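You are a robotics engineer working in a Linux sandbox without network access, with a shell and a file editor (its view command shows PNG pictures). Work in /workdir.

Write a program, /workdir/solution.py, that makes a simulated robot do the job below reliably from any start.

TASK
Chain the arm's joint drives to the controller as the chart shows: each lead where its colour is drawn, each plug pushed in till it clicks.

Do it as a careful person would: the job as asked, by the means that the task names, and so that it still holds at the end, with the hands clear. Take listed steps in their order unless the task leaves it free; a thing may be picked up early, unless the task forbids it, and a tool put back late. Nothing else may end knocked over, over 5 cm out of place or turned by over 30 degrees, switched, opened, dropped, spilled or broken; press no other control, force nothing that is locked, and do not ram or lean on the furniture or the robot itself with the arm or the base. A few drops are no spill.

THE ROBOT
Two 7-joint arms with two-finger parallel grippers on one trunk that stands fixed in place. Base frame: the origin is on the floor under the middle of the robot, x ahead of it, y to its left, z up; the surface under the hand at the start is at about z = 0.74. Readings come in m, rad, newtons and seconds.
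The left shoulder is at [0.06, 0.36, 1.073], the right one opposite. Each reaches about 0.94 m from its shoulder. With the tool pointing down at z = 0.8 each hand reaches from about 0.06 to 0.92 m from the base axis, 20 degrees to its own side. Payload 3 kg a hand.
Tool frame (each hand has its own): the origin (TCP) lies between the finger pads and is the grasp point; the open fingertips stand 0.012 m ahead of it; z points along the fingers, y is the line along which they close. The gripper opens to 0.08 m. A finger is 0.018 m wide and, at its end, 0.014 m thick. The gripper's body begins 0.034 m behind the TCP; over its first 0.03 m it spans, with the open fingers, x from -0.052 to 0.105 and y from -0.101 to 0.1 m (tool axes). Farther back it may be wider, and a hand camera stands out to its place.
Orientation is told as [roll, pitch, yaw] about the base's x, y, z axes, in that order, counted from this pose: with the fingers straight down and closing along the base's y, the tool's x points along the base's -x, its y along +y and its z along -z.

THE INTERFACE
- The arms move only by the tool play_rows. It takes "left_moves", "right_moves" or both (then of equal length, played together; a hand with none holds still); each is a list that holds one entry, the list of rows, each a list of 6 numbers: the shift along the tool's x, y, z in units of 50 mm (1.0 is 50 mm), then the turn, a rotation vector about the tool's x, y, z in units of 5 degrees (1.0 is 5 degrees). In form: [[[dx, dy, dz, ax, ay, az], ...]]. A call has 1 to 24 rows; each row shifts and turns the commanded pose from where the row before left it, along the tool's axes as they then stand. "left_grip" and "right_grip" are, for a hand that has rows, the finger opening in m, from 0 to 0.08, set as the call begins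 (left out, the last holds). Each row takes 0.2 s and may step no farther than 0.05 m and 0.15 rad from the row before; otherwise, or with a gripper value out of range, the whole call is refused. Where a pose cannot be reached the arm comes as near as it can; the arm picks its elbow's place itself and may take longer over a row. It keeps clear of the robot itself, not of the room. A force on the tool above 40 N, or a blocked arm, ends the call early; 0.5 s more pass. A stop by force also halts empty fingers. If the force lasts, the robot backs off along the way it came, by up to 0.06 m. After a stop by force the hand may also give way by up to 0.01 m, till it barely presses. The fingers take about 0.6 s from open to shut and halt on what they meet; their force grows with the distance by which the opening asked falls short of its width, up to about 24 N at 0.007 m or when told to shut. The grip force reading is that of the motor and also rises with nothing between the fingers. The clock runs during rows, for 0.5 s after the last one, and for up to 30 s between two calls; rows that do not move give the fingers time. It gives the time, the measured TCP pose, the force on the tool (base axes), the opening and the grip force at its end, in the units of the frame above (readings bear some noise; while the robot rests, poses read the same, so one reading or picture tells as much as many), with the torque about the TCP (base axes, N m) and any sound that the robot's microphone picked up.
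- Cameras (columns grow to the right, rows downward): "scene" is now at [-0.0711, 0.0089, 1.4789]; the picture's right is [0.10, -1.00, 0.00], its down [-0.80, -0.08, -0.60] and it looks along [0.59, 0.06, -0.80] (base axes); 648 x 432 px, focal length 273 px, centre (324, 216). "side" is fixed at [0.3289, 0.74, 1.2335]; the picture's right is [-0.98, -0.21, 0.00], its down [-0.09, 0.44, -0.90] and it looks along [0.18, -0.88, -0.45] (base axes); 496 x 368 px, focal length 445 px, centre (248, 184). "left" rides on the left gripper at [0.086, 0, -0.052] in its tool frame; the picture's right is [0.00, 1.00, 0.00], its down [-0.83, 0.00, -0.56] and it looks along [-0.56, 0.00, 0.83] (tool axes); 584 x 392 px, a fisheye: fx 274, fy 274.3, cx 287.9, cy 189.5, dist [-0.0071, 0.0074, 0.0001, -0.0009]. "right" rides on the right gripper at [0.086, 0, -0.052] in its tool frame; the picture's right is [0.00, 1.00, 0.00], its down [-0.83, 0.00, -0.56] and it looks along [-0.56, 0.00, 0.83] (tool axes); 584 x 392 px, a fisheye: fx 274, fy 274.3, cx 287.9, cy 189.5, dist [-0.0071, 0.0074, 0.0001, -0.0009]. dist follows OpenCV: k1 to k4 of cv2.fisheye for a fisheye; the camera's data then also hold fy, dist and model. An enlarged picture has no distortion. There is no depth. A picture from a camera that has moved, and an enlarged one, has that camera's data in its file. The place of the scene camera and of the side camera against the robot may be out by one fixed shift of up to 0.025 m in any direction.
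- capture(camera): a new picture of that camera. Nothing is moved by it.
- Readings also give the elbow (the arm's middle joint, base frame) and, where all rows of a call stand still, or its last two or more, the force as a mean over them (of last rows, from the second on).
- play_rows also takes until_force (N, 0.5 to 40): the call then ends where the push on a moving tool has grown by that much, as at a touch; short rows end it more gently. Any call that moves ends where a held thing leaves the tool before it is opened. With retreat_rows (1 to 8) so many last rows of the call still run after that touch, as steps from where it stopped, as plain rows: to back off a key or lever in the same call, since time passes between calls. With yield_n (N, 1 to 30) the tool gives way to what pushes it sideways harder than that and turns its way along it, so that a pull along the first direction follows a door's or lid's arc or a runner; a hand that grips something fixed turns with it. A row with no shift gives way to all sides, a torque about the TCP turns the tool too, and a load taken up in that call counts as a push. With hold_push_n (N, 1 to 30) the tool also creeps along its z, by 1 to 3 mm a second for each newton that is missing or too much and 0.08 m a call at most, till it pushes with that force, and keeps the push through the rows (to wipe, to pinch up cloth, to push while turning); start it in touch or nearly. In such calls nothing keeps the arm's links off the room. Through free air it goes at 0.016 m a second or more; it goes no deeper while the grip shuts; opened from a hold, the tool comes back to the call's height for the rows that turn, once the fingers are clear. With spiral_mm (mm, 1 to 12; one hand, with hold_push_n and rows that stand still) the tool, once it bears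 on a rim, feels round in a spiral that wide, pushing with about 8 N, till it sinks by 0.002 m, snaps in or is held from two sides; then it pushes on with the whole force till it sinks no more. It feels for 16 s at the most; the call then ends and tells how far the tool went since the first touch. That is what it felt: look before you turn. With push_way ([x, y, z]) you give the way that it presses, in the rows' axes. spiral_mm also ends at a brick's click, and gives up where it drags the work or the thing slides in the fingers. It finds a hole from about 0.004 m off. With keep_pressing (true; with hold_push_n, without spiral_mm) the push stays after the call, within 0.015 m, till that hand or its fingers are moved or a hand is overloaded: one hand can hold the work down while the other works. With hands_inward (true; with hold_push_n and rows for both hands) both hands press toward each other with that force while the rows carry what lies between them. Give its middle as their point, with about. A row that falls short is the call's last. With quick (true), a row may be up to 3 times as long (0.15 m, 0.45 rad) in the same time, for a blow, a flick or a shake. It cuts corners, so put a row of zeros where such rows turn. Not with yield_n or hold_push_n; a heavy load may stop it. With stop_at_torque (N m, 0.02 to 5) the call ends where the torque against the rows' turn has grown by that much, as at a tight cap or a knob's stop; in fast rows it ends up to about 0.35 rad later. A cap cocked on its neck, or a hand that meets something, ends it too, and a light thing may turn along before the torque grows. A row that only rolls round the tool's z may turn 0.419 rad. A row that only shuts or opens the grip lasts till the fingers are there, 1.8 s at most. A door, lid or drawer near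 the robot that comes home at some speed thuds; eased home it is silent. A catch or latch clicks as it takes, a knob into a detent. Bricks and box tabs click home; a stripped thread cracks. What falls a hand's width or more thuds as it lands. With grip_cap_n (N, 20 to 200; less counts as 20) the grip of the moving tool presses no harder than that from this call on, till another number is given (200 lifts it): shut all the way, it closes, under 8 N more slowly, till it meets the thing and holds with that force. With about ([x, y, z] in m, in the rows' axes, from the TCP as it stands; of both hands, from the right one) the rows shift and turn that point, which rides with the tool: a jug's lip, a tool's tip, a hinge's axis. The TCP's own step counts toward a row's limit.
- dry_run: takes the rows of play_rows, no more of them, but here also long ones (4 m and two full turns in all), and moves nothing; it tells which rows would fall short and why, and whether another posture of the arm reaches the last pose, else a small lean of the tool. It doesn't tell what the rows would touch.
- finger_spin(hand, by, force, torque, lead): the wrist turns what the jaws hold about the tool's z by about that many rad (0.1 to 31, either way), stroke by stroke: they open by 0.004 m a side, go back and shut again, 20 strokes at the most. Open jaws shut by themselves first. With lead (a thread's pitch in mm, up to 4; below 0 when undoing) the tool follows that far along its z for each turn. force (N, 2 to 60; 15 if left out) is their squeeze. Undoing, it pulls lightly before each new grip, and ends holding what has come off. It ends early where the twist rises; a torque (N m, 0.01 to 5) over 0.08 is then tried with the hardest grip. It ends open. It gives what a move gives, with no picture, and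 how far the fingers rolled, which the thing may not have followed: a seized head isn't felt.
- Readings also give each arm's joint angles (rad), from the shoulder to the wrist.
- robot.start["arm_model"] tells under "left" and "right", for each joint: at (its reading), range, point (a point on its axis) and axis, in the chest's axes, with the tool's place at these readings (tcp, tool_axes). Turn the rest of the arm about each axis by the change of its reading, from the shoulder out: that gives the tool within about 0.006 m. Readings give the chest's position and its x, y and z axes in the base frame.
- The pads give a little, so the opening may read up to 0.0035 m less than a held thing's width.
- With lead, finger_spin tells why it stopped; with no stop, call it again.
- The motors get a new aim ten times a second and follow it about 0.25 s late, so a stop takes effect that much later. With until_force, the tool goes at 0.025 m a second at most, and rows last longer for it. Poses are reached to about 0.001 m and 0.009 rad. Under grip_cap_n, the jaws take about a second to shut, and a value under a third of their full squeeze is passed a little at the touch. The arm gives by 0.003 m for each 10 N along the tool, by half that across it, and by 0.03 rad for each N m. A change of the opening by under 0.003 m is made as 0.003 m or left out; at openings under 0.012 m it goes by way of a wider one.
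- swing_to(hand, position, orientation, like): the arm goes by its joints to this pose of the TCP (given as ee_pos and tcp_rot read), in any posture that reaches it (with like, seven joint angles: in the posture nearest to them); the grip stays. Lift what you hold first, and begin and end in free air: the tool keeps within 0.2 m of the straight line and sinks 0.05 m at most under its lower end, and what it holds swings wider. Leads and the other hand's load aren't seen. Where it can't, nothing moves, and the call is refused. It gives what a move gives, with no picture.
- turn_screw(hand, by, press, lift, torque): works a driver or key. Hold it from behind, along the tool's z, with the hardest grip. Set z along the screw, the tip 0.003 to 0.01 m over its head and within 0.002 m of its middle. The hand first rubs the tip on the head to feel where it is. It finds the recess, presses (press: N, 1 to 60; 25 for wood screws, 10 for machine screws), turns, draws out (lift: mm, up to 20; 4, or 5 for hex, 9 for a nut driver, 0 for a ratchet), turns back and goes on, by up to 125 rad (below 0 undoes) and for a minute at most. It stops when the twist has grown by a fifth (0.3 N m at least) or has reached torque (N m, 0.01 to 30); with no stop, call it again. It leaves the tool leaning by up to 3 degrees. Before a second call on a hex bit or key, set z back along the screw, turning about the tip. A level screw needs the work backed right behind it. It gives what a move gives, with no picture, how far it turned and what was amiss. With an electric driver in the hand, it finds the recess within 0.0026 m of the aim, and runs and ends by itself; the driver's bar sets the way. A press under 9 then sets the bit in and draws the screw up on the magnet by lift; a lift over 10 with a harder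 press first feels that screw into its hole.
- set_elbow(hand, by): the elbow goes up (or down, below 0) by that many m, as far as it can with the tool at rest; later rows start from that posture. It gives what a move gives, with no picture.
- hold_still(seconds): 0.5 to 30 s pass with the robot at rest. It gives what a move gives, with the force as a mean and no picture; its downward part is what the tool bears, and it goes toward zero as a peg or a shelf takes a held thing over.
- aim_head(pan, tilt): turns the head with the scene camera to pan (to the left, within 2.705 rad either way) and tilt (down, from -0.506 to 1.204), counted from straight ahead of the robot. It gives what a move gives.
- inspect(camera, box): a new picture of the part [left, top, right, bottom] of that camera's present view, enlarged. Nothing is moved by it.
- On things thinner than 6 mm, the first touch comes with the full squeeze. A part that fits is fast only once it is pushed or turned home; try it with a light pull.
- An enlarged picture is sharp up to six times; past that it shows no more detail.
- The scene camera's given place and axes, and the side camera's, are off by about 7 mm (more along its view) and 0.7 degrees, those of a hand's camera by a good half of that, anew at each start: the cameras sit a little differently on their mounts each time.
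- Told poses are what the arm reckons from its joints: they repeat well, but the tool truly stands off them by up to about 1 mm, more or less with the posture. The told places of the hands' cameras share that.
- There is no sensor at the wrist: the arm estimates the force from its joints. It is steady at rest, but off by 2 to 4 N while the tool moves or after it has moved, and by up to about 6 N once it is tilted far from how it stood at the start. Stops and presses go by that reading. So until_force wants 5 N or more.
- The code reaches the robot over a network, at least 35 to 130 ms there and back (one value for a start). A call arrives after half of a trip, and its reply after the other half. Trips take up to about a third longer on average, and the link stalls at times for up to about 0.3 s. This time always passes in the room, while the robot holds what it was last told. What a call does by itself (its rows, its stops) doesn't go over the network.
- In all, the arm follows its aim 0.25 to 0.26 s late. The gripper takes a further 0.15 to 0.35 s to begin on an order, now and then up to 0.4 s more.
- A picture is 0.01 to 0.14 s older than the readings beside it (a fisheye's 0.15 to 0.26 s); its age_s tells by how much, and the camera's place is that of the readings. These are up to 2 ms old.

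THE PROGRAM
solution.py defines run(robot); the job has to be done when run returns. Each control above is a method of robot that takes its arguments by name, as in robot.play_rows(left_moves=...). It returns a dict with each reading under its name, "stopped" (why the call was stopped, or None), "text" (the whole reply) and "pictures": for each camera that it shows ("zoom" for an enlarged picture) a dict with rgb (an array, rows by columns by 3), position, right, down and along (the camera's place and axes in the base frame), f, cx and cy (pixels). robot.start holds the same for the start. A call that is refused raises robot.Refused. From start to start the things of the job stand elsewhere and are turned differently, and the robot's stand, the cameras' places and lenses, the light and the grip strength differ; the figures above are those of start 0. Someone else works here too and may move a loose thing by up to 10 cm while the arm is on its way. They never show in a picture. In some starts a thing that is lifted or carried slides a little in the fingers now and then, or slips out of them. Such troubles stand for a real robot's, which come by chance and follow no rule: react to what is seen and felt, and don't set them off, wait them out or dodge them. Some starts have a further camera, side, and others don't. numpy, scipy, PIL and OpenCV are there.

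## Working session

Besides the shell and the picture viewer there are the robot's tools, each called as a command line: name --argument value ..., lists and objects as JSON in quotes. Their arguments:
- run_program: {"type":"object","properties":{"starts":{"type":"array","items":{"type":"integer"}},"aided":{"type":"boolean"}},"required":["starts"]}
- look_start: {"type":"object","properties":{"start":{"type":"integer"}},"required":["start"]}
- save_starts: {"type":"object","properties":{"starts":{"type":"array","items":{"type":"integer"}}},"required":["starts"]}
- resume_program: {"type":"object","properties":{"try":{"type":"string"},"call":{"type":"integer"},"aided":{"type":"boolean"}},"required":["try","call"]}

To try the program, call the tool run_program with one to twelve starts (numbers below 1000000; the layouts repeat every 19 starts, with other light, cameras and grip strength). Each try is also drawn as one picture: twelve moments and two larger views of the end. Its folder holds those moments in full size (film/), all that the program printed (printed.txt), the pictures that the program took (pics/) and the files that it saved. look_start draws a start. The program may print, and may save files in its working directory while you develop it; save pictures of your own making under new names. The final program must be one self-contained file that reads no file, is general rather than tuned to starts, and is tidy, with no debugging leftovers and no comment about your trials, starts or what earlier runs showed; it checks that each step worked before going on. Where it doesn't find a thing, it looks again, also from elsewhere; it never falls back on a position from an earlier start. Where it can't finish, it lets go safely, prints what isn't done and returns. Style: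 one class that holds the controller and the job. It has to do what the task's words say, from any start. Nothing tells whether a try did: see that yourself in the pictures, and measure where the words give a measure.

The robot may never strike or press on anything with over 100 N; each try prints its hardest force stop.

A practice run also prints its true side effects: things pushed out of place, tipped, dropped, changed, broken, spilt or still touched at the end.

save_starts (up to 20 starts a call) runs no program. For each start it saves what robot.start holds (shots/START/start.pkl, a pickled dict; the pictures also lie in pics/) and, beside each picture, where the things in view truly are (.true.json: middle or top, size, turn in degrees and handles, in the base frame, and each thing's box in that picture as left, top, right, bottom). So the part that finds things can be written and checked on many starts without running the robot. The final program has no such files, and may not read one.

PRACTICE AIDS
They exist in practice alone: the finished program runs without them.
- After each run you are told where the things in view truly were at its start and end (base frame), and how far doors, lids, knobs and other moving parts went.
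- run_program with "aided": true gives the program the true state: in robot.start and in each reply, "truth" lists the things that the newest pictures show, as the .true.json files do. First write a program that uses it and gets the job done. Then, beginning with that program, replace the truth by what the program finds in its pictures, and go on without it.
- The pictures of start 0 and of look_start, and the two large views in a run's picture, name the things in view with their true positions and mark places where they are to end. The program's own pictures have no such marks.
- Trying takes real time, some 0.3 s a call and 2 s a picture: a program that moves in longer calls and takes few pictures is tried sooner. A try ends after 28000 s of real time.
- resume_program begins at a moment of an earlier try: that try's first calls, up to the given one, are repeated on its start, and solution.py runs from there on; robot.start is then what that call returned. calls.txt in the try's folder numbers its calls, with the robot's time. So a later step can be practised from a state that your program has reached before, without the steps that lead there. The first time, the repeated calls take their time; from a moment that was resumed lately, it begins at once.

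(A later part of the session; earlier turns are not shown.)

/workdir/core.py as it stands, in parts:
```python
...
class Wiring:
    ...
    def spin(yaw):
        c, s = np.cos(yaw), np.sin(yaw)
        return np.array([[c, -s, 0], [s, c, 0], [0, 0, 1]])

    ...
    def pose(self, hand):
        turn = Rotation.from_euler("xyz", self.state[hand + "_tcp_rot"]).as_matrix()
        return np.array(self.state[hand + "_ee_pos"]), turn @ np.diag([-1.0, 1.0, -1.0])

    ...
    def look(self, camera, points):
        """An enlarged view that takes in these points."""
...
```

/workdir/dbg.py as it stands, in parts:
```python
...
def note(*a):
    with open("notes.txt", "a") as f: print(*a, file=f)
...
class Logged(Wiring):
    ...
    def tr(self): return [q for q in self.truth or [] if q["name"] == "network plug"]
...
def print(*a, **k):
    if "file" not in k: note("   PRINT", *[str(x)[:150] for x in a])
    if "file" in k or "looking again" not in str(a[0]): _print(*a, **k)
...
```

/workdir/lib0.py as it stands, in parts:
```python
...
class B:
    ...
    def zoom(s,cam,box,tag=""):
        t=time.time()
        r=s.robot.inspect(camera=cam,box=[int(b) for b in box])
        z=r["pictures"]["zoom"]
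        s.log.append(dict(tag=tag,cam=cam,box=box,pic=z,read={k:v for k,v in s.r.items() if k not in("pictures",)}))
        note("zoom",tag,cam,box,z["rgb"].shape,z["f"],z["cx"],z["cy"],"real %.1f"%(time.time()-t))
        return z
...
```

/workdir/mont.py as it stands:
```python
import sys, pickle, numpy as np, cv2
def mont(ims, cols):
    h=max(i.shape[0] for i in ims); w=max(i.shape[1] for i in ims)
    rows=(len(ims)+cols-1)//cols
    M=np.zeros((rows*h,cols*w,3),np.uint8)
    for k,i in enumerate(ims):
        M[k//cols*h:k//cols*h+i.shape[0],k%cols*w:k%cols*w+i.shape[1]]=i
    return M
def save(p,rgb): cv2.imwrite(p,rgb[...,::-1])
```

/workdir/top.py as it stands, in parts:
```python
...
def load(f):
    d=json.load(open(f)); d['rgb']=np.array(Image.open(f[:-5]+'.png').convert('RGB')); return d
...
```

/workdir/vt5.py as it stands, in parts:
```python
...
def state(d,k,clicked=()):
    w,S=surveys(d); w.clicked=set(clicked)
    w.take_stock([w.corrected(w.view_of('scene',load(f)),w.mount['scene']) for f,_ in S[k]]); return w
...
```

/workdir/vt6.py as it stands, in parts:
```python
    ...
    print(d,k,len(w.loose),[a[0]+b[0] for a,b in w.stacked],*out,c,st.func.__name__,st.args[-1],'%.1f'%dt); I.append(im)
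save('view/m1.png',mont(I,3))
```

run_program --starts '[19000,21887,30002,41005,52007,63009,74011,85014,96020,107041,218032,329060]'

```text
start 19000: the program ran to its end; ended at 765 s after 439 calls; force stops 0; side effects: none; picture: runs/028_start19000/film.png
truly, at the start (base frame, m): network lead middle [0.438, -0.098, 0.743]; network plug middle [0.541, -0.075, 0.747], turned -101.0 degrees; network plug middle [0.524, -0.158, 0.747], turned -101.0 degrees; network lead middle [0.373, 0.232, 0.743]; network plug middle [0.478, 0.22, 0.747], turned -120.0 degrees; network plug middle [0.436, 0.147, 0.747], turned -120.0 degrees; network lead middle [0.397, -0.276, 0.743]; network plug middle [0.497, -0.242, 0.747], turned -95.0 degrees; network plug middle [0.49, -0.326, 0.747], turned -95.0 degrees; network lead middle [0.456, 0.094, 0.743]; network plug middle [0.551, 0.153, 0.747], turned -90.0 degrees; network plug middle [0.55, 0.069, 0.747], turned -90.0 degrees; wiring chart middle [0.848, 0.099, 0.873], turned -86.0 degrees
truly, at the end (base frame, m): network lead middle [0.502, 0.188, 0.759]; network plug middle [0.596, 0.239, 0.774], turned -91.0 degrees; network plug middle [0.596, 0.137, 0.774], turned -90.0 degrees; network lead middle [0.501, 0.042, 0.76]; network plug middle [0.596, 0.093, 0.774], turned -90.0 degrees; network plug middle [0.596, -0.008, 0.774], turned -90.0 degrees; network lead middle [0.501, -0.102, 0.76]; network plug middle [0.596, -0.052, 0.774], turned -90.0 degrees; network plug middle [0.596, -0.153, 0.774], turned -90.0 degrees; network lead middle [0.504, -0.263, 0.761]; network plug middle [0.596, -0.196, 0.774], turned -90.0 degrees; network plug middle [0.596, -0.298, 0.774], turned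 -90.0 degrees
All leads are plugged in.

start 21887: the program ran to its end; ended at 835 s after 477 calls; force stops 0; side effects: none; picture: runs/028_start21887/film.png
truly, at the start (base frame, m): network lead middle [0.531, -0.025, 0.743]; network plug middle [0.636, -0.019, 0.747], turned -110.0 degrees; network plug middle [0.607, -0.098, 0.747], turned -110.0 degrees; network lead middle [0.489, 0.217, 0.745]; network plug middle [0.589, 0.267, 0.747], turned -85.0 degrees; network plug middle [0.579, 0.191, 0.748], turned -77.0 degrees; network lead middle [0.528, -0.204, 0.743]; network plug middle [0.62, -0.153, 0.747], turned -85.0 degrees; network plug middle [0.628, -0.237, 0.747], turned -85.0 degrees; network lead middle [0.488, 0.128, 0.745]; network plug middle [0.59, 0.126, 0.748], turned -115.0 degrees; network plug middle [0.562, 0.052, 0.747], turned -113.0 degrees
truly, at the end (base frame, m): network lead middle [0.602, 0.237, 0.76]; network plug middle [0.696, 0.288, 0.774], turned -90.0 degrees; network plug middle [0.696, 0.187, 0.774], turned -89.0 degrees; network lead middle [0.602, 0.093, 0.76]; network plug middle [0.696, 0.143, 0.774], turned -90.0 degrees; network plug middle [0.696, 0.042, 0.774], turned -90.0 degrees; network lead middle [0.602, -0.052, 0.76]; network plug middle [0.696, -0.002, 0.774], turned -90.0 degrees; network plug middle [0.696, -0.103, 0.774], turned -90.0 degrees; network lead middle [0.601, -0.197, 0.761]; network plug middle [0.696, -0.147, 0.774], turned -90.0 degrees; network plug middle [0.696, -0.248, 0.774], turned -90.0 degrees
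All leads are plugged in.

start 30002: the program ran to its end; ended at 678 s after 394 calls; force stops 0; side effects: none; picture: runs/028_start30002/film.png
truly, at the start (base frame, m): network lead middle [0.465, -0.089, 0.743]; network plug middle [0.514, 0.004, 0.747], turned -51.0 degrees; network plug middle [0.567, -0.062, 0.747], turned -51.0 degrees; network lead middle [0.389, 0.17, 0.743]; network plug middle [0.44, 0.262, 0.747], turned -53.0 degrees; network plug middle [0.491, 0.195, 0.747], turned -53.0 degrees; network lead middle [0.45, -0.249, 0.743]; network plug middle [0.523, -0.173, 0.747], turned -68.0 degrees; network plug middle [0.556, -0.25, 0.747], turned -67.0 degrees; network lead middle [0.495, 0.215, 0.743]; network plug middle [0.599, 0.198, 0.747], turned -123.0 degrees; network plug middle [0.553, 0.127, 0.747], turned -123.0 degrees
truly, at the end (base frame, m): network lead middle [0.551, 0.238, 0.761]; network plug middle [0.646, 0.288, 0.774], turned -90.0 degrees; network plug middle [0.646, 0.187, 0.774], turned -90.0 degrees; network lead middle [0.551, 0.092, 0.761]; network plug middle [0.646, 0.143, 0.774], turned -89.0 degrees; network plug middle [0.646, 0.042, 0.774], turned -90.0 degrees; network lead middle [0.551, -0.053, 0.761]; network plug middle [0.646, -0.002, 0.774], turned -89.0 degrees; network plug middle [0.646, -0.103, 0.774], turned -90.0 degrees; network lead middle [0.552, -0.197, 0.761]; network plug middle [0.646, -0.147, 0.774], turned -90.0 degrees; network plug middle [0.646, -0.248, 0.774], turned -90.0 degrees
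All leads are plugged in.

start 41005: the program ran to its end; ended at 809 s after 466 calls; force stops 0; side effects: bus red lead is still touched; picture: runs/028_start41005/film.png
truly, at the start (base frame, m): network lead middle [0.287, 0.016, 0.743]; network plug middle [0.387, 0.05, 0.747], turned -95.0 degrees; network plug middle [0.379, -0.034, 0.747], turned -95.0 degrees; network lead middle [0.367, 0.325, 0.743]; network plug middle [0.467, 0.358, 0.747], turned -95.0 degrees; network plug middle [0.46, 0.275, 0.747], turned -95.0 degrees; network lead middle [0.328, -0.162, 0.743]; network plug middle [0.419, -0.109, 0.747], turned -83.0 degrees; network plug middle [0.429, -0.192, 0.747], turned -83.0 degrees; network lead middle [0.367, 0.137, 0.743]; network plug middle [0.462, 0.182, 0.747], turned -88.0 degrees; network plug middle [0.465, 0.098, 0.747], turned -88.0 degrees; wiring chart middle [0.725, 0.089, 0.873], turned -93.0 degrees
truly, at the end (base frame, m): network lead middle [0.401, 0.339, 0.76]; network plug middle [0.496, 0.388, 0.774], turned -90.0 degrees; network plug middle [0.496, 0.287, 0.775], turned -91.0 degrees; network lead middle [0.402, 0.193, 0.76]; network plug middle [0.496, 0.243, 0.774], turned -90.0 degrees; network plug middle [0.496, 0.142, 0.774], turned -90.0 degrees; network lead middle [0.26, -0.585, 1.104]; network plug middle [0.249, -0.55, 1.017], turned -71.0 degrees; network plug middle [0.267, -0.606, 0.997], turned -72.0 degrees; network lead middle [0.401, -0.097, 0.762]; network plug middle [0.496, -0.047, 0.774], turned -90.0 degrees; network plug middle [0.496, -0.148, 0.774], turned -90.0 degrees
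red lead: the arm fell short; looking again
red lead: the cord is no longer where it was seen; looking again
red lead: the cord is no longer where it was seen; looking again
red lead: the cord is no longer where it was seen; looking again
red lead: no hand can take the plug; looking again
Not plugged in: red.

start 52007: the program ran to its end; ended at 688 s after 396 calls; force stops 0; side effects: none; picture: runs/028_start52007/film.png
truly, at the start (base frame, m): network lead middle [0.515, -0.149, 0.743]; network plug middle [0.609, -0.102, 0.747], turned -87.0 degrees; network plug middle [0.613, -0.186, 0.747], turned -87.0 degrees; network lead middle [0.388, 0.09, 0.743]; network plug middle [0.488, 0.123, 0.747], turned -95.0 degrees; network plug middle [0.48, 0.04, 0.747], turned -95.0 degrees; network lead middle [0.437, -0.312, 0.743]; network plug middle [0.494, -0.223, 0.747], turned -56.0 degrees; network plug middle [0.54, -0.293, 0.747], turned -56.0 degrees; network lead middle [0.402, -0.053, 0.743]; network plug middle [0.497, -0.01, 0.747], turned -89.0 degrees; network plug middle [0.499, -0.094, 0.747], turned -88.0 degrees; wiring chart middle [0.913, -0.107, 0.873], turned -85.0 degrees
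truly, at the end (base frame, m): network lead middle [0.551, 0.188, 0.76]; network plug middle [0.646, 0.238, 0.774], turned -90.0 degrees; network plug middle [0.646, 0.137, 0.774], turned -90.0 degrees; network lead middle [0.551, 0.043, 0.761]; network plug middle [0.646, 0.093, 0.774], turned -90.0 degrees; network plug middle [0.646, -0.008, 0.774], turned -90.0 degrees; network lead middle [0.551, -0.102, 0.761]; network plug middle [0.646, -0.052, 0.774], turned -90.0 degrees; network plug middle [0.646, -0.153, 0.774], turned -90.0 degrees; network lead middle [0.552, -0.247, 0.76]; network plug middle [0.646, -0.197, 0.774], turned -90.0 degrees; network plug middle [0.646, -0.298, 0.774], turned -90.0 degrees
All leads are plugged in.

start 63009: the program ran to its end; ended at 625 s after 369 calls; force stops 0; side effects: none; picture: runs/028_start63009/film.png
truly, at the start (base frame, m): network lead middle [0.5, -0.128, 0.743]; network plug middle [0.573, -0.052, 0.747], turned -67.0 degrees; network plug middle [0.606, -0.129, 0.747], turned -67.0 degrees; network lead middle [0.51, 0.212, 0.743]; network plug middle [0.614, 0.23, 0.747], turned -104.0 degrees; network plug middle [0.594, 0.148, 0.747], turned -104.0 degrees; network lead middle [0.426, -0.302, 0.743]; network plug middle [0.506, -0.234, 0.747], turned -73.0 degrees; network plug middle [0.53, -0.314, 0.747], turned -73.0 degrees; network lead middle [0.497, 0.04, 0.743]; network plug middle [0.592, 0.085, 0.747], turned -88.0 degrees; network plug middle [0.594, 0.001, 0.747], turned -88.0 degrees
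truly, at the end (base frame, m): network lead middle [0.551, 0.188, 0.761]; network plug middle [0.646, 0.238, 0.774], turned -90.0 degrees; network plug middle [0.646, 0.137, 0.774], turned -90.0 degrees; network lead middle [0.552, 0.042, 0.759]; network plug middle [0.646, 0.093, 0.774], turned -90.0 degrees; network plug middle [0.646, -0.008, 0.774], turned -90.0 degrees; network lead middle [0.552, -0.102, 0.76]; network plug middle [0.646, -0.052, 0.774], turned -90.0 degrees; network plug middle [0.646, -0.153, 0.774], turned -90.0 degrees; network lead middle [0.552, -0.247, 0.759]; network plug middle [0.646, -0.197, 0.774], turned -90.0 degrees; network plug middle [0.646, -0.298, 0.774], turned -90.0 degrees
All leads are plugged in.

start 74011: the program ran to its end; ended at 636 s after 371 calls; force stops 0; side effects: none; picture: runs/028_start74011/film.png
truly, at the start (base frame, m): network lead middle [0.488, -0.157, 0.743]; network plug middle [0.573, -0.096, 0.747], turned -78.0 degrees; network plug middle [0.591, -0.179, 0.747], turned -78.0 degrees; network lead middle [0.54, 0.203, 0.743]; network plug middle [0.62, 0.272, 0.747], turned -73.0 degrees; network plug middle [0.645, 0.192, 0.747], turned -73.0 degrees; network lead middle [0.503, -0.302, 0.743]; network plug middle [0.599, -0.259, 0.747], turned -89.0 degrees; network plug middle [0.6, -0.343, 0.747], turned -89.0 degrees; network lead middle [0.54, 0.039, 0.743]; network plug middle [0.633, 0.089, 0.747], turned -85.0 degrees; network plug middle [0.64, 0.005, 0.747], turned -85.0 degrees
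truly, at the end (base frame, m): network lead middle [0.602, 0.188, 0.76]; network plug middle [0.696, 0.238, 0.774], turned -90.0 degrees; network plug middle [0.696, 0.137, 0.774], turned -90.0 degrees; network lead middle [0.602, 0.043, 0.758]; network plug middle [0.696, 0.093, 0.774], turned -90.0 degrees; network plug middle [0.696, -0.008, 0.774], turned -90.0 degrees; network lead middle [0.601, -0.101, 0.76]; network plug middle [0.696, -0.051, 0.774], turned -91.0 degrees; network plug middle [0.696, -0.152, 0.774], turned -91.0 degrees; network lead middle [0.602, -0.247, 0.76]; network plug middle [0.696, -0.197, 0.774], turned -90.0 degrees; network plug middle [0.696, -0.298, 0.774], turned -90.0 degrees
All leads are plugged in.

start 85014: the program ran to its end; ended at 724 s after 420 calls; force stops 0; side effects: none; picture: runs/028_start85014/film.png
truly, at the start (base frame, m): network lead middle [0.4, -0.153, 0.744]; network plug middle [0.507, -0.114, 0.747], turned -105.0 degrees; network plug middle [0.484, -0.195, 0.747], turned -106.0 degrees; network lead middle [0.306, 0.141, 0.744]; network plug middle [0.407, 0.171, 0.747], turned -97.0 degrees; network plug middle [0.397, 0.088, 0.748], turned -96.0 degrees; network lead middle [0.265, -0.206, 0.743]; network plug middle [0.36, -0.16, 0.748], turned -88.0 degrees; network plug middle [0.363, -0.243, 0.747], turned -87.0 degrees; network lead middle [0.385, 0.06, 0.743]; network plug middle [0.488, 0.08, 0.747], turned -102.0 degrees; network plug middle [0.47, -0.002, 0.747], turned -102.0 degrees; wiring chart middle [0.756, -0.102, 0.873], turned -93.0 degrees
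truly, at the end (base frame, m): network lead middle [0.455, 0.116, 0.761]; network plug middle [0.546, 0.188, 0.774], turned -90.0 degrees; network plug middle [0.546, 0.087, 0.774], turned -90.0 degrees; network lead middle [0.452, -0.007, 0.76]; network plug middle [0.546, 0.043, 0.774], turned -90.0 degrees; network plug middle [0.546, -0.058, 0.774], turned -90.0 degrees; network lead middle [0.452, -0.154, 0.759]; network plug middle [0.546, -0.102, 0.774], turned -90.0 degrees; network plug middle [0.546, -0.203, 0.774], turned -90.0 degrees; network lead middle [0.452, -0.297, 0.76]; network plug middle [0.546, -0.247, 0.774], turned -90.0 degrees; network plug middle [0.546, -0.348, 0.774], turned -90.0 degrees
blue lead: it slipped from the fingers; looking again
All leads are plugged in.

start 96020: the program ran to its end; ended at 594 s after 364 calls; force stops 0; side effects: none; picture: runs/028_start96020/film.png
truly, at the start (base frame, m): network lead middle [0.455, 0.057, 0.745]; network plug middle [0.553, 0.094, 0.747], turned -93.0 degrees; network plug middle [0.549, 0.01, 0.747], turned -93.0 degrees; network lead middle [0.466, 0.267, 0.743]; network plug middle [0.551, 0.33, 0.747], turned -77.0 degrees; network plug middle [0.57, 0.248, 0.747], turned -77.0 degrees; network lead middle [0.423, -0.215, 0.743]; network plug middle [0.522, -0.18, 0.747], turned -94.0 degrees; network plug middle [0.516, -0.264, 0.747], turned -94.0 degrees; network lead middle [0.477, 0.082, 0.743]; network plug middle [0.562, 0.138, 0.747], turned -84.0 degrees; network plug middle [0.583, 0.054, 0.747], turned -82.0 degrees
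truly, at the end (base frame, m): network lead middle [0.552, 0.238, 0.759]; network plug middle [0.646, 0.288, 0.774], turned -90.0 degrees; network plug middle [0.646, 0.187, 0.774], turned -90.0 degrees; network lead middle [0.551, 0.093, 0.761]; network plug middle [0.646, 0.143, 0.774], turned -90.0 degrees; network plug middle [0.646, 0.042, 0.774], turned -90.0 degrees; network lead middle [0.551, -0.052, 0.76]; network plug middle [0.646, -0.002, 0.774], turned -90.0 degrees; network plug middle [0.646, -0.102, 0.774], turned -91.0 degrees; network lead middle [0.551, -0.197, 0.762]; network plug middle [0.646, -0.147, 0.774], turned -90.0 degrees; network plug middle [0.646, -0.247, 0.775], turned -90.0 degrees
All leads are plugged in.

start 107041: the program ran to its end; ended at 703 s after 409 calls; force stops 0; side effects: none; picture: runs/028_start107041/film.png
truly, at the start (base frame, m): network lead middle [0.419, 0.021, 0.743]; network plug middle [0.516, 0.063, 0.747], turned -90.0 degrees; network plug middle [0.515, -0.021, 0.747], turned -90.0 degrees; network lead middle [0.262, 0.306, 0.743]; network plug middle [0.352, 0.362, 0.747], turned -81.0 degrees; network plug middle [0.364, 0.279, 0.747], turned -81.0 degrees; network lead middle [0.338, -0.165, 0.743]; network plug middle [0.414, -0.092, 0.747], turned -70.0 degrees; network plug middle [0.444, -0.171, 0.747], turned -70.0 degrees; network lead middle [0.397, 0.237, 0.743]; network plug middle [0.488, 0.299, 0.747], turned -86.0 degrees; network plug middle [0.494, 0.215, 0.747], turned -86.0 degrees; wiring chart middle [0.76, 0.221, 0.873], turned -90.0 degrees
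truly, at the end (base frame, m): network lead middle [0.451, 0.338, 0.761]; network plug middle [0.546, 0.388, 0.775], turned -90.0 degrees; network plug middle [0.546, 0.287, 0.774], turned -90.0 degrees; network lead middle [0.451, 0.192, 0.761]; network plug middle [0.546, 0.243, 0.774], turned -89.0 degrees; network plug middle [0.546, 0.142, 0.774], turned -90.0 degrees; network lead middle [0.451, 0.047, 0.762]; network plug middle [0.546, 0.098, 0.774], turned -90.0 degrees; network plug middle [0.545, -0.003, 0.775], turned -90.0 degrees; network lead middle [0.452, -0.11, 0.763]; network plug middle [0.546, -0.047, 0.774], turned -90.0 degrees; network plug middle [0.546, -0.148, 0.775], turned -90.0 degrees
All leads are plugged in.

start 218032: the program ran to its end; ended at 769 s after 433 calls; force stops 0; side effects: none; picture: runs/028_start218032/film.png
truly, at the start (base frame, m): network lead middle [0.316, -0.072, 0.743]; network plug middle [0.421, -0.078, 0.747], turned -117.0 degrees; network plug middle [0.383, -0.153, 0.747], turned -117.0 degrees; network lead middle [0.309, 0.254, 0.743]; network plug middle [0.408, 0.289, 0.747], turned -94.0 degrees; network plug middle [0.403, 0.205, 0.747], turned -94.0 degrees; network lead middle [0.352, -0.343, 0.743]; network plug middle [0.42, -0.263, 0.747], turned -64.0 degrees; network plug middle [0.457, -0.338, 0.747], turned -64.0 degrees; network lead middle [0.305, 0.107, 0.743]; network plug middle [0.409, 0.098, 0.747], turned -118.0 degrees; network plug middle [0.369, 0.024, 0.747], turned -118.0 degrees; wiring chart middle [0.753, 0.037, 0.873], turned -79.0 degrees
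truly, at the end (base frame, m): network lead middle [0.401, 0.188, 0.761]; network plug middle [0.496, 0.238, 0.774], turned -90.0 degrees; network plug middle [0.496, 0.137, 0.774], turned -90.0 degrees; network lead middle [0.401, 0.043, 0.761]; network plug middle [0.496, 0.093, 0.774], turned -90.0 degrees; network plug middle [0.496, -0.008, 0.774], turned -90.0 degrees; network lead middle [0.401, -0.102, 0.76]; network plug middle [0.496, -0.052, 0.774], turned -90.0 degrees; network plug middle [0.496, -0.153, 0.774], turned -91.0 degrees; network lead middle [0.402, -0.248, 0.761]; network plug middle [0.496, -0.197, 0.774], turned -90.0 degrees; network plug middle [0.496, -0.298, 0.774], turned -90.0 degrees
All leads are plugged in.

start 329060: the program ran to its end; ended at 720 s after 417 calls; force stops 0; side effects: none; picture: runs/028_start329060/film.png
truly, at the start (base frame, m): network lead middle [0.531, -0.025, 0.743]; network plug middle [0.636, -0.018, 0.747], turned -110.0 degrees; network plug middle [0.607, -0.097, 0.747], turned -110.0 degrees; network lead middle [0.489, 0.218, 0.745]; network plug middle [0.589, 0.267, 0.747], turned -85.0 degrees; network plug middle [0.579, 0.191, 0.748], turned -77.0 degrees; network lead middle [0.528, -0.204, 0.743]; network plug middle [0.62, -0.153, 0.747], turned -85.0 degrees; network plug middle [0.628, -0.237, 0.747], turned -85.0 degrees; network lead middle [0.488, 0.128, 0.745]; network plug middle [0.59, 0.126, 0.748], turned -115.0 degrees; network plug middle [0.562, 0.052, 0.747], turned -113.0 degrees
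truly, at the end (base frame, m): network lead middle [0.601, 0.239, 0.761]; network plug middle [0.695, 0.289, 0.775], turned -92.0 degrees; network plug middle [0.696, 0.187, 0.774], turned -90.0 degrees; network lead middle [0.601, 0.09, 0.761]; network plug middle [0.695, 0.143, 0.774], turned -89.0 degrees; network plug middle [0.696, 0.042, 0.774], turned -90.0 degrees; network lead middle [0.602, -0.052, 0.76]; network plug middle [0.696, -0.002, 0.774], turned -90.0 degrees; network plug middle [0.696, -0.103, 0.774], turned -90.0 degrees; network lead middle [0.602, -0.197, 0.76]; network plug middle [0.696, -0.147, 0.774], turned -90.0 degrees; network plug middle [0.696, -0.248, 0.774], turned -90.0 degrees
All leads are plugged in.
```

```bash
cd /workdir; ls runs/028_start41005 runs/028_start41005/film; head -c 600 runs/028_start41005/calls.txt; echo; awk '$4=="inspect"{c++; if(c==3)printf "%s(%ss) ",$1,$2; next}{c=0}' runs/028_start41005/calls.txt; ls runs/028_start41005/pics | head -20; ls runs/028_start41005/pics | wc -l
```

```text
runs/028_start41005:
calls.txt
film
film.png
pics
printed.txt
solution.py

runs/028_start41005/film:
00_0s.png
01_39s.png
02_64s.png
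03_107s.png
04_138s.png
05_196s.png
06_242s.png
07_344s.png
08_431s.png
09_599s.png
10_702s.png
11_809s.png
1 2.2 s play_rows
2 7.1 s play_rows
3 9.0 s swing_to
4 10.1 s aim_head
5 11.2 s hold_still
6 11.2 s capture
7 11.3 s inspect
8 11.4 s inspect
9 11.5 s inspect
10 14.9 s play_rows
11 16.0 s hold_still
12 16.1 s inspect
13 19.1 s play_rows
14 20.2 s hold_still
15 20.3 s inspect
16 21.1 s play_rows
17 22.2 s play_rows
18 25.4 s play_rows
19 29.1 s play_rows
20 30.3 s hold_still
21 30.3 s inspect
22 32.6 s play_rows
23 33.7 s hold_still
24 33.8 s inspect
25 34.6 s play_rows
26 35.7 s play_rows
27 39.3 s play_rows
28 40.4 s swing_to
29 40.5 s inspect
30 40.6 s inspect
31 40.7 s inspect
32 40.7 s in
9(11.5s) 31(40.7s) 62(100.2s) 94(162.1s) 117(196.6s) 143(241.7s) 174(309.1s) 201(363.9s) 226(403.7s) 256(461.8s) 285(524.0s) 314(565.9s) 344(609.5s) 372(653.2s) 390(678.5s) 420(739.1s) 443(773.3s) 466(808.6s) 000_left.json
000_left.png
000_right.json
000_right.png
000_scene.json
000_scene.png
000_side.json
000_side.png
007_scene.json
007_scene.png
008_zoom.json
008_zoom.png
009_zoom.json
009_zoom.png
010_zoom.json
010_zoom.png
013_zoom.json
013_zoom.png
017_zoom.json
017_zoom.png
190
```

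View /workdir/runs/028_start41005/film.png

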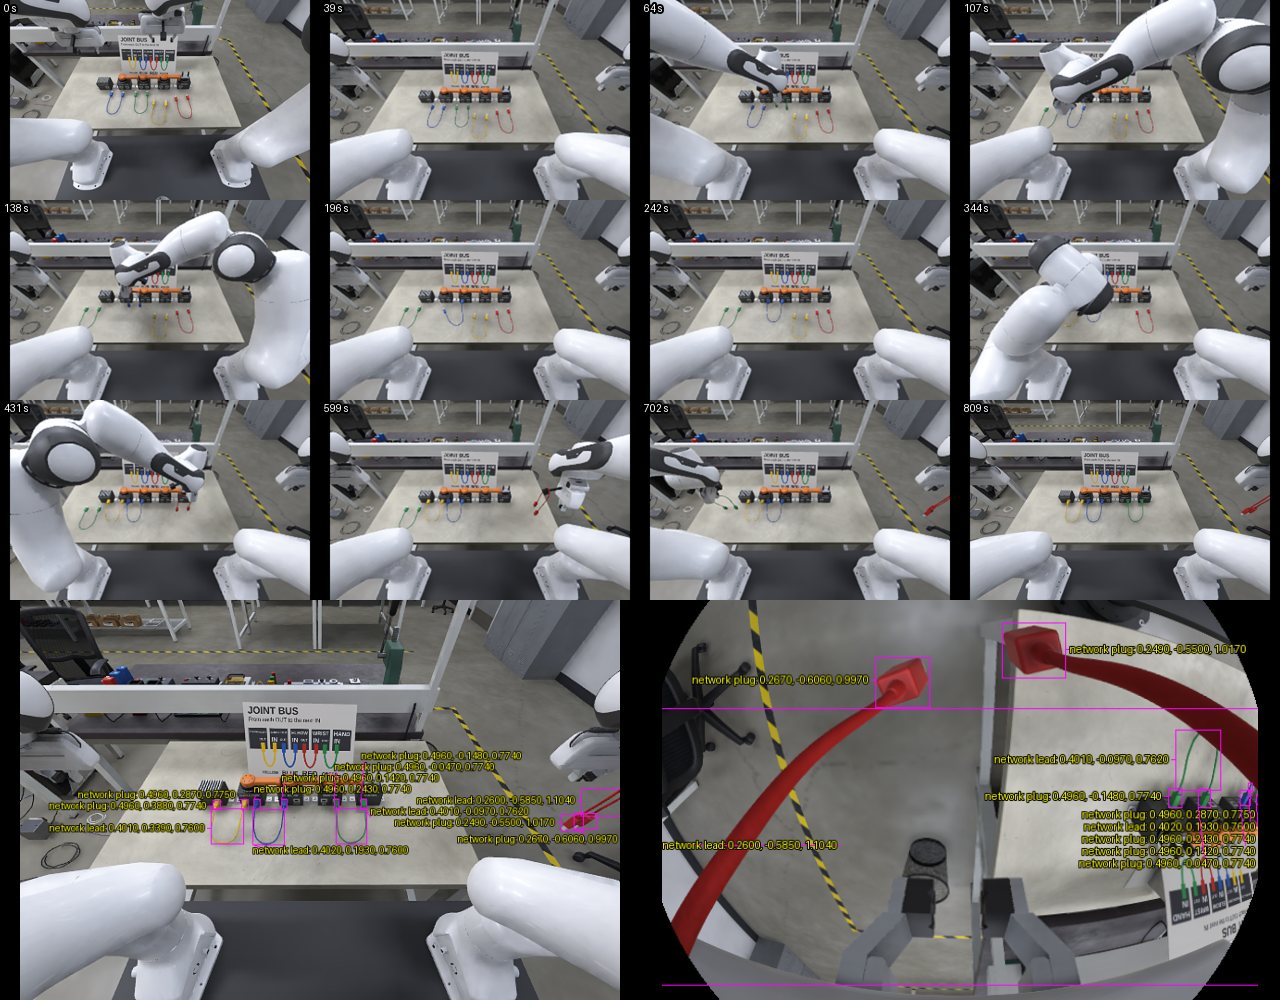

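```bash
cd /workdir && sed -n '226,346p' runs/028_start41005/calls.txt | awk '{printf "%s:%s:%s ", $1,$2,substr($4,1,4)}'; echo; python - <<'EOF'
import glob,json,os,numpy as np,cv2
from PIL import Image
from mont import *
F=sorted(glob.glob('runs/028_start41005/pics/*zoom.json'),key=lambda f:int(os.path.basename(f).split('_')[0]))
L=[(int(os.path.basename(f).split('_')[0]),json.load(open(f))['position'],f) for f in F]
print([(n,'S' if p[2]>1.3 else np.round(p,2).tolist()) for n,p,f in L if 240<n<420])
EOF
```

```text
226:403.7:insp 227:404.4:dry_ 228:409.4:play 229:410.8:play 230:411.9:hold 231:412.0:insp 232:413.2:play 233:415.0:play 234:416.6:play 235:417.6:play 236:419.4:play 237:422.4:play 238:425.9:play 239:428.7:play 240:431.0:play 241:433.3:play 242:434.1:play 243:435.9:play 244:439.6:play 245:442.2:play 246:445.4:play 247:449.2:play 248:452.3:play 249:453.9:play 250:455.1:play 251:456.1:play 252:457.8:play 253:461.6:play 254:461.7:insp 255:461.7:insp 256:461.8:insp 257:462.4:dry_ 258:467.1:play 259:468.5:play 260:469.6:hold 261:469.7:insp 262:470.7:play 263:472.6:play 264:474.0:play 265:475.2:play 266:476.6:play 267:478.2:play 268:479.9:play 269:481.2:play 270:482.4:play 271:498.3:play 272:502.6:play 273:503.4:play 274:507.7:play 275:508.5:play 276:512.2:play 277:513.5:play 278:515.1:play 279:516.1:play 280:517.6:play 281:522.2:play 282:523.7:swin 283:523.8:insp 284:523.9:insp 285:524.0:insp 286:526.4:play 287:527.6:hold 288:527.7:insp 289:530.6:play 290:531.7:hold 291:531.8:insp 292:535.1:play 293:538.5:play 294:539.6:hold 295:539.7:insp 296:541.9:play 297:543.0:hold 298:543.1:insp 299:548.0:play 300:548.8:swin 301:552.2:dry_ 302:552.3:dry_ 303:555.6:play 304:557.3:play 305:558.4:hold 306:558.5:insp 307:559.3:play 308:560.0:play 309:561.6:play 310:564.9:play 311:565.7:swin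 312:565.7:insp 313:565.8:insp 314:565.9:insp 315:568.4:play 316:569.5:hold 317:569.6:insp 318:571.8:play 319:572.9:hold 320:573.0:insp 321:576.3:play 322:579.6:play 323:580.8:hold 324:580.8:insp 325:583.0:play 326:584.1:hold 327:584.2:insp 328:588.9:play 329:589.8:swin 330:594.5:dry_ 331:594.6:dry_ 332:594.6:dry_ 333:598.5:play 334:600.6:play 335:601.8:hold 336:601.9:insp 337:602.6:play 338:603.4:play 339:604.7:play 340:608.5:play 341:609.3:swin 342:609.3:insp 343:609.4:insp 344:609.5:insp 345:611.2:play 346:612.4:hold 
[(243, [0.34, 0.32, 0.85]), (261, 'S'), (262, 'S'), (263, 'S'), (269, [0.27, -0.08, 0.89]), (294, 'S'), (295, 'S'), (296, 'S'), (301, [0.31, 0.1, 0.86]), (325, 'S'), (326, 'S'), (327, 'S'), (330, [0.34, 0.51, 1.1]), (333, [0.34, 0.25, 1.1]), (338, [0.34, -0.27, 1.11]), (341, [0.34, -0.01, 1.1]), (349, [0.34, -0.46, 0.89]), (356, 'S'), (357, 'S'), (358, 'S'), (361, [0.34, 0.51, 1.1]), (364, [0.34, 0.25, 1.1]), (368, [0.34, -0.27, 1.1]), (371, [0.34, -0.01, 1.1]), (381, [0.34, -0.31, 0.88]), (387, 'S'), (388, 'S'), (389, 'S'), (392, [0.34, 0.51, 1.1]), (395, [0.34, 0.25, 1.1]), (399, [0.34, -0.27, 1.1]), (402, [0.34, -0.01, 1.1]), (410, [0.34, 0.12, 0.9]), (416, 'S'), (417, 'S'), (418, 'S')]
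```

```bash
cd /workdir && python - <<'EOF'
import numpy as np,cv2
from PIL import Image
from mont import *
I=[]
for n in (295,296,301,326,327,338,341,349,357,358,368,381):
    im=np.array(Image.open('runs/028_start41005/pics/%03d_zoom.png'%n).convert('RGB')); im=cv2.resize(im,(480,320)); cv2.putText(im,str(n),(3,16),0,.6,(255,0,255),2); I.append(im)
save('view/m1.png',mont(I,4))
EOF
```

```text
(no output)
```

View /workdir/view/m1.png

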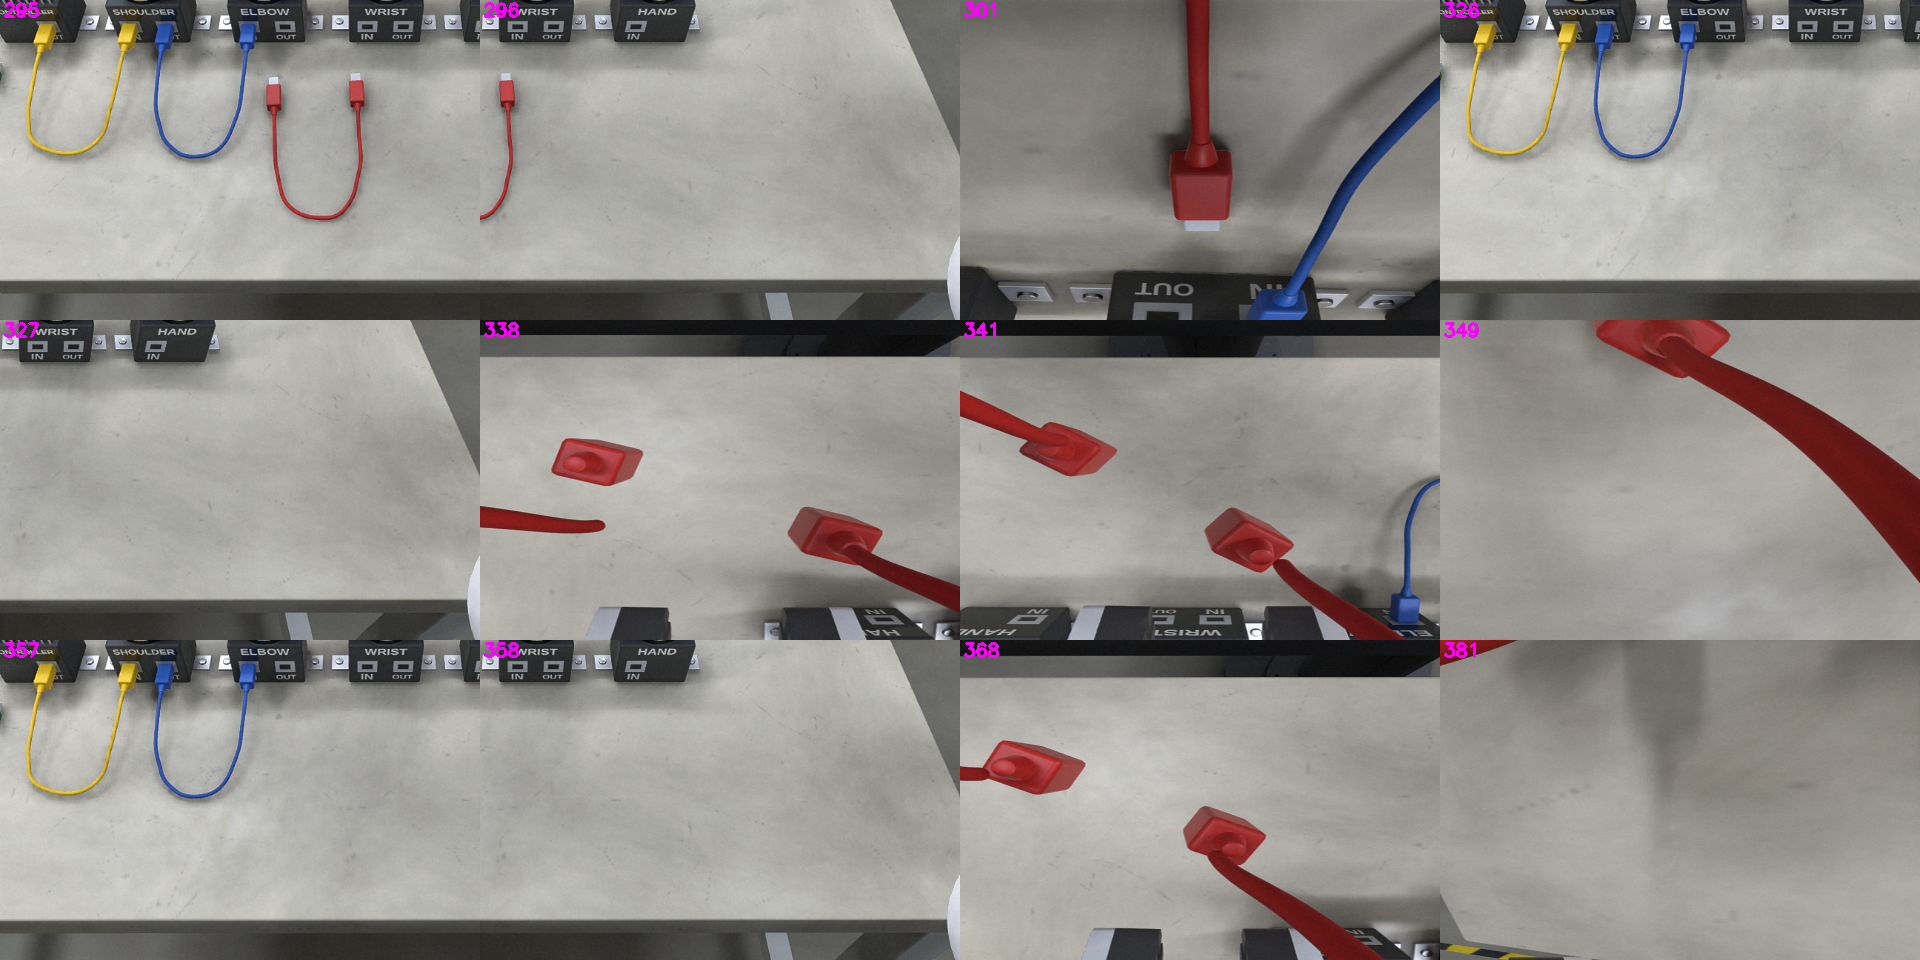

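```bash
cd /workdir && cat > probe.py <<'EOF'
import numpy as np
def run(robot):
    s = robot.start
    print(s["text"][:2600])
    r = robot.capture(camera="right")
    p = np.array(r.get("right_ee_pos", s["right_ee_pos"]))
    for q in r.get("truth", []):
        if q["name"] == "network plug" and np.linalg.norm(np.array(q["centre"]) - p) < 0.15: print({k: q[k] for k in ("centre", "yaw", "tilt", "foot_top_z")})
    robot.inspect(camera="right", box=[140, 0, 440, 330])
    try:
        robot.capture(camera="side"); robot.inspect(camera="side", box=[130, 120, 330, 270])
    except robot.Refused as e: print(e)
EOF
cp probe.py solution.py
```

```text
(no output)
```

resume_program --try "028_start41005" --call 270 --aided true

```text
start 41005: the program ran to its end; ended at 477 s after 4 calls; force stops 0; side effects: bus red lead a is still touched; picture: runs/029_start41005/film.png
truly, at the start (base frame, m): network lead middle [0.287, 0.016, 0.743]; network plug middle [0.387, 0.05, 0.747], turned -95.0 degrees; network plug middle [0.379, -0.034, 0.747], turned -95.0 degrees; network lead middle [0.367, 0.325, 0.743]; network plug middle [0.467, 0.358, 0.747], turned -95.0 degrees; network plug middle [0.46, 0.275, 0.747], turned -95.0 degrees; network lead middle [0.328, -0.162, 0.743]; network plug middle [0.419, -0.109, 0.747], turned -83.0 degrees; network plug middle [0.429, -0.192, 0.747], turned -83.0 degrees; network lead middle [0.367, 0.137, 0.743]; network plug middle [0.462, 0.182, 0.747], turned -88.0 degrees; network plug middle [0.465, 0.098, 0.747], turned -88.0 degrees; wiring chart middle [0.725, 0.089, 0.873], turned -93.0 degrees
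truly, at the end (base frame, m): network lead middle [0.401, 0.338, 0.761]; network plug middle [0.496, 0.388, 0.774], turned -90.0 degrees; network plug middle [0.496, 0.287, 0.775], turned -90.0 degrees; network lead middle [0.402, 0.193, 0.76]; network plug middle [0.496, 0.243, 0.774], turned -90.0 degrees; network plug middle [0.496, 0.142, 0.774], turned -90.0 degrees; network lead middle [0.367, 0.072, 0.752]; network plug middle [0.479, 0.1, 0.774], turned -90.0 degrees; network plug middle [0.443, 0.005, 0.747], turned -103.0 degrees; network lead middle [0.351, 0.501, 0.743]; network plug middle [0.446, 0.542, 0.747], turned -94.0 degrees; network plug middle [0.448, 0.451, 0.747], turned -93.0 degrees; wiring chart middle [0.725, 0.089, 0.873], turned -93.0 degrees
clock: 476.7
left_ee_pos: [0.3298, 0.5791, 1.0811]
left_tcp_rot: [0.005, 0.005, 0.003]
left_wrist_force: [1.8, 0.2, 2.8]
left_moment: [-0.06, 0.28, 0.13]
left_grip_width: 0.0181
left_finger_force: 0.1
left_joint angles: [-0.391, -0.663, -0.26, 2.646, -0.182, 1.15, -0.518]
left_elbow: [-0.0701, 0.3292, 1.371]
right_ee_pos: [0.4662, 0.0995, 0.783]
right_tcp_rot: [-0.002, -0.454, 0.002]
right_wrist_force: [-0.3, -1.1, 1.3]
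right_moment: [0.02, 0.31, 0.14]
right_grip_width: 0.0164
right_finger_force: 26.9
right_joint angles: [0.707, 0.635, 0.141, 2.014, -1.201, 0.436, 1.904]
right_elbow: [0.2451, -0.187, 1.2788]
right joints allow a turn about the tool's z of: [0.175, -5.585]
chest position: [-0.0, -0.0, 1.073]
chest axes: [[1.0, 0.0, 0.0], [0.0, 1.0, 0.0], [0.0, 0.0, 1.0]]
head pan, tilt: [0.0, 0.88]
{'centre': [0.496, 0.243, 0.774], 'yaw': -90.0, 'tilt': 90, 'foot_top_z': [0.766, 0.782]}
{'centre': [0.496, 0.142, 0.774], 'yaw': -90.0, 'tilt': 90, 'foot_top_z': [0.766, 0.782]}
{'centre': [0.479, 0.1, 0.774], 'yaw': -90.0, 'tilt': 90, 'foot_top_z': [0.766, 0.782]}
{'centre': [0.443, 0.005, 0.747], 'yaw': -103.0, 'tilt': 90, 'foot_top_z': [0.74, 0.755]}
```

resume_program --try "028_start41005" --call 271 --aided true

```text
start 41005: the program ran to its end; ended at 483 s after 4 calls; force stops 0; side effects: bus red lead a is still touched; picture: runs/030_start41005/film.png
truly, at the start (base frame, m): network lead middle [0.287, 0.016, 0.743]; network plug middle [0.387, 0.05, 0.747], turned -95.0 degrees; network plug middle [0.379, -0.034, 0.747], turned -95.0 degrees; network lead middle [0.367, 0.325, 0.743]; network plug middle [0.467, 0.358, 0.747], turned -95.0 degrees; network plug middle [0.46, 0.275, 0.747], turned -95.0 degrees; network lead middle [0.328, -0.162, 0.743]; network plug middle [0.419, -0.109, 0.747], turned -83.0 degrees; network plug middle [0.429, -0.192, 0.747], turned -83.0 degrees; network lead middle [0.367, 0.137, 0.743]; network plug middle [0.462, 0.182, 0.747], turned -88.0 degrees; network plug middle [0.465, 0.098, 0.747], turned -88.0 degrees; wiring chart middle [0.725, 0.089, 0.873], turned -93.0 degrees
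truly, at the end (base frame, m): network lead middle [0.401, 0.338, 0.761]; network plug middle [0.496, 0.388, 0.774], turned -90.0 degrees; network plug middle [0.496, 0.287, 0.775], turned -90.0 degrees; network lead middle [0.402, 0.193, 0.76]; network plug middle [0.496, 0.243, 0.774], turned -90.0 degrees; network plug middle [0.496, 0.142, 0.774], turned -90.0 degrees; network lead middle [0.381, 0.072, 0.754]; network plug middle [0.495, 0.098, 0.775], turned -90.0 degrees; network plug middle [0.451, -0.002, 0.747], turned -108.0 degrees; network lead middle [0.351, 0.501, 0.743]; network plug middle [0.446, 0.542, 0.747], turned -94.0 degrees; network plug middle [0.448, 0.451, 0.747], turned -93.0 degrees; wiring chart middle [0.725, 0.089, 0.873], turned -93.0 degrees
clock: 483.1
left_ee_pos: [0.33, 0.5791, 1.081]
left_tcp_rot: [0.005, 0.005, 0.003]
left_wrist_force: [1.7, 0.9, 2.1]
left_mean force: [2.1, 0.33, 2.91]
left_moment: [-0.04, 0.2, -0.07]
left_grip_width: 0.0181
left_finger_force: 0.0
left_joint angles: [-0.391, -0.663, -0.26, 2.644, -0.182, 1.15, -0.518]
left_elbow: [-0.0699, 0.3289, 1.371]
right_ee_pos: [0.4829, 0.0979, 0.7845]
right_tcp_rot: [0.0, -0.426, 0.004]
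right_wrist_force: [0.1, -0.2, 0.0]
right_mean force: [-9.47, -1.85, 2.62]
right_moment: [-0.1, 0.11, 0.02]
right_grip_width: 0.0164
right_finger_force: 27.2
right_joint angles: [0.665, 0.651, 0.157, 1.986, -1.14, 0.429, 1.81]
right_elbow: [0.2542, -0.1921, 1.2749]
right joints allow a turn about the tool's z of: [1.745, -5.411]
the right tool went since the first touch: [0.0114, -0.0024, 0.0013]
chest position: [0.0001, -0.0, 1.073]
chest axes: [[1.0, 0.0, 0.0], [0.0, 1.0, -0.0001], [0.0, 0.0001, 1.0]]
head pan, tilt: [0.0, 0.88]
heard: snap
stopped in row 6 (right hand): it sank and bears again, or is held from two sides; the commanded pose is now the measured one
{'centre': [0.496, 0.243, 0.774], 'yaw': -90.0, 'tilt': 90, 'foot_top_z': [0.766, 0.782]}
{'centre': [0.496, 0.142, 0.774], 'yaw': -90.0, 'tilt': 90, 'foot_top_z': [0.766, 0.782]}
{'centre': [0.495, 0.098, 0.775], 'yaw': -90.0, 'tilt': 87, 'foot_top_z': [0.766, 0.784]}
{'centre': [0.451, -0.002, 0.747], 'yaw': -108.0, 'tilt': 90, 'foot_top_z': [0.74, 0.755]}
```

resume_program --try "028_start41005" --call 276 --aided true

```text
start 41005: the program ran to its end; ended at 497 s after 4 calls; force stops 0; side effects: bus red lead a is still touched; picture: runs/031_start41005/film.png
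truly, at the start (base frame, m): network lead middle [0.287, 0.016, 0.743]; network plug middle [0.387, 0.05, 0.747], turned -95.0 degrees; network plug middle [0.379, -0.034, 0.747], turned -95.0 degrees; network lead middle [0.367, 0.325, 0.743]; network plug middle [0.467, 0.358, 0.747], turned -95.0 degrees; network plug middle [0.46, 0.275, 0.747], turned -95.0 degrees; network lead middle [0.328, -0.162, 0.743]; network plug middle [0.419, -0.109, 0.747], turned -83.0 degrees; network plug middle [0.429, -0.192, 0.747], turned -83.0 degrees; network lead middle [0.367, 0.137, 0.743]; network plug middle [0.462, 0.182, 0.747], turned -88.0 degrees; network plug middle [0.465, 0.098, 0.747], turned -88.0 degrees; wiring chart middle [0.725, 0.089, 0.873], turned -93.0 degrees
truly, at the end (base frame, m): network lead middle [0.401, 0.338, 0.761]; network plug middle [0.496, 0.388, 0.774], turned -90.0 degrees; network plug middle [0.496, 0.287, 0.775], turned -90.0 degrees; network lead middle [0.402, 0.193, 0.76]; network plug middle [0.496, 0.243, 0.774], turned -90.0 degrees; network plug middle [0.496, 0.142, 0.774], turned -90.0 degrees; network lead middle [0.34, 0.045, 0.753]; network plug middle [0.424, 0.097, 0.772], turned -90.0 degrees; network plug middle [0.447, -0.001, 0.747], turned -94.0 degrees; network lead middle [0.351, 0.501, 0.743]; network plug middle [0.446, 0.542, 0.747], turned -94.0 degrees; network plug middle [0.448, 0.451, 0.747], turned -93.0 degrees; wiring chart middle [0.725, 0.089, 0.873], turned -93.0 degrees
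clock: 497.1
left_ee_pos: [0.3299, 0.5791, 1.081]
left_tcp_rot: [0.005, 0.005, 0.003]
left_wrist_force: [0.7, 0.7, 2.5]
left_moment: [-0.01, 0.19, 0.0]
left_grip_width: 0.0181
left_finger_force: 0.1
left_joint angles: [-0.391, -0.663, -0.26, 2.644, -0.182, 1.15, -0.518]
left_elbow: [-0.0701, 0.3292, 1.371]
right_ee_pos: [0.4179, 0.0965, 0.7807]
right_tcp_rot: [0.01, -0.344, -0.01]
right_wrist_force: [1.5, -1.3, 1.6]
right_moment: [0.06, 0.16, -0.09]
right_grip_width: 0.0164
right_finger_force: 26.9
right_joint angles: [0.696, 0.586, 0.188, 2.115, -1.066, 0.407, 1.838]
right_elbow: [0.2361, -0.193, 1.2908]
right joints allow a turn about the tool's z of: [1.745, -5.585]
chest position: [-0.0, -0.0, 1.073]
chest axes: [[1.0, 0.0, 0.0], [0.0, 1.0, 0.0], [0.0, 0.0, 1.0]]
head pan, tilt: [0.0, 0.88]
heard: pop
{'centre': [0.496, 0.142, 0.774], 'yaw': -90.0, 'tilt': 90, 'foot_top_z': [0.766, 0.782]}
{'centre': [0.424, 0.097, 0.773], 'yaw': -90.0, 'tilt': 85, 'foot_top_z': [0.762, 0.783]}
{'centre': [0.447, -0.001, 0.747], 'yaw': -94.0, 'tilt': 90, 'foot_top_z': [0.74, 0.755]}
```

```bash
cd /workdir && cp core.py solution.py
```

```text
(no output)
```

```bash
cd /workdir && cat > watch.py <<'EOF'

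# ---- practice only: how the held plug sits in the fingers ----
class Watch(Logged):
    def peek(self, hand, tag):
        place, axes = self.pose(hand)
        frame = np.array(list(product((-0.04, 0.04), (-0.05, 0.05), (-0.03, 0.035))))
        v = self.look(hand, place + frame @ axes.T)
        place, axes = self.pose(hand)
        if self.tr():
            q = min(self.tr(), key=lambda q: np.linalg.norm(place - q["centre"]))
            yaw = np.arctan2(-axes[0, 1], axes[1, 1]); o = (place - q["centre"]) @ self.spin(yaw) * 1e3
            note("   %s n%d behind %.1f side %.1f above %.1f tilt %d h%d dyaw %.0f w %.4f" % (tag, self.n, -o[0], o[1], o[2], q["tilt"], round(1e3*np.diff(q["foot_top_z"])[0]), q["yaw"]+90-np.degrees(yaw), self.state[hand+"_grip_width"]))
    def push_home(self, hand):
        self.peek(hand, "PRE"); r = super().push_home(hand)
        if not r: self.peek(hand, "POST")
        return r
def run(robot):
    try: Watch(robot).run()
    except Exception: note(_tb.format_exc()); raise
EOF
cat core.py dbg.py watch.py > solution.py && python -c "import solution"
```

```text
(no output)
```

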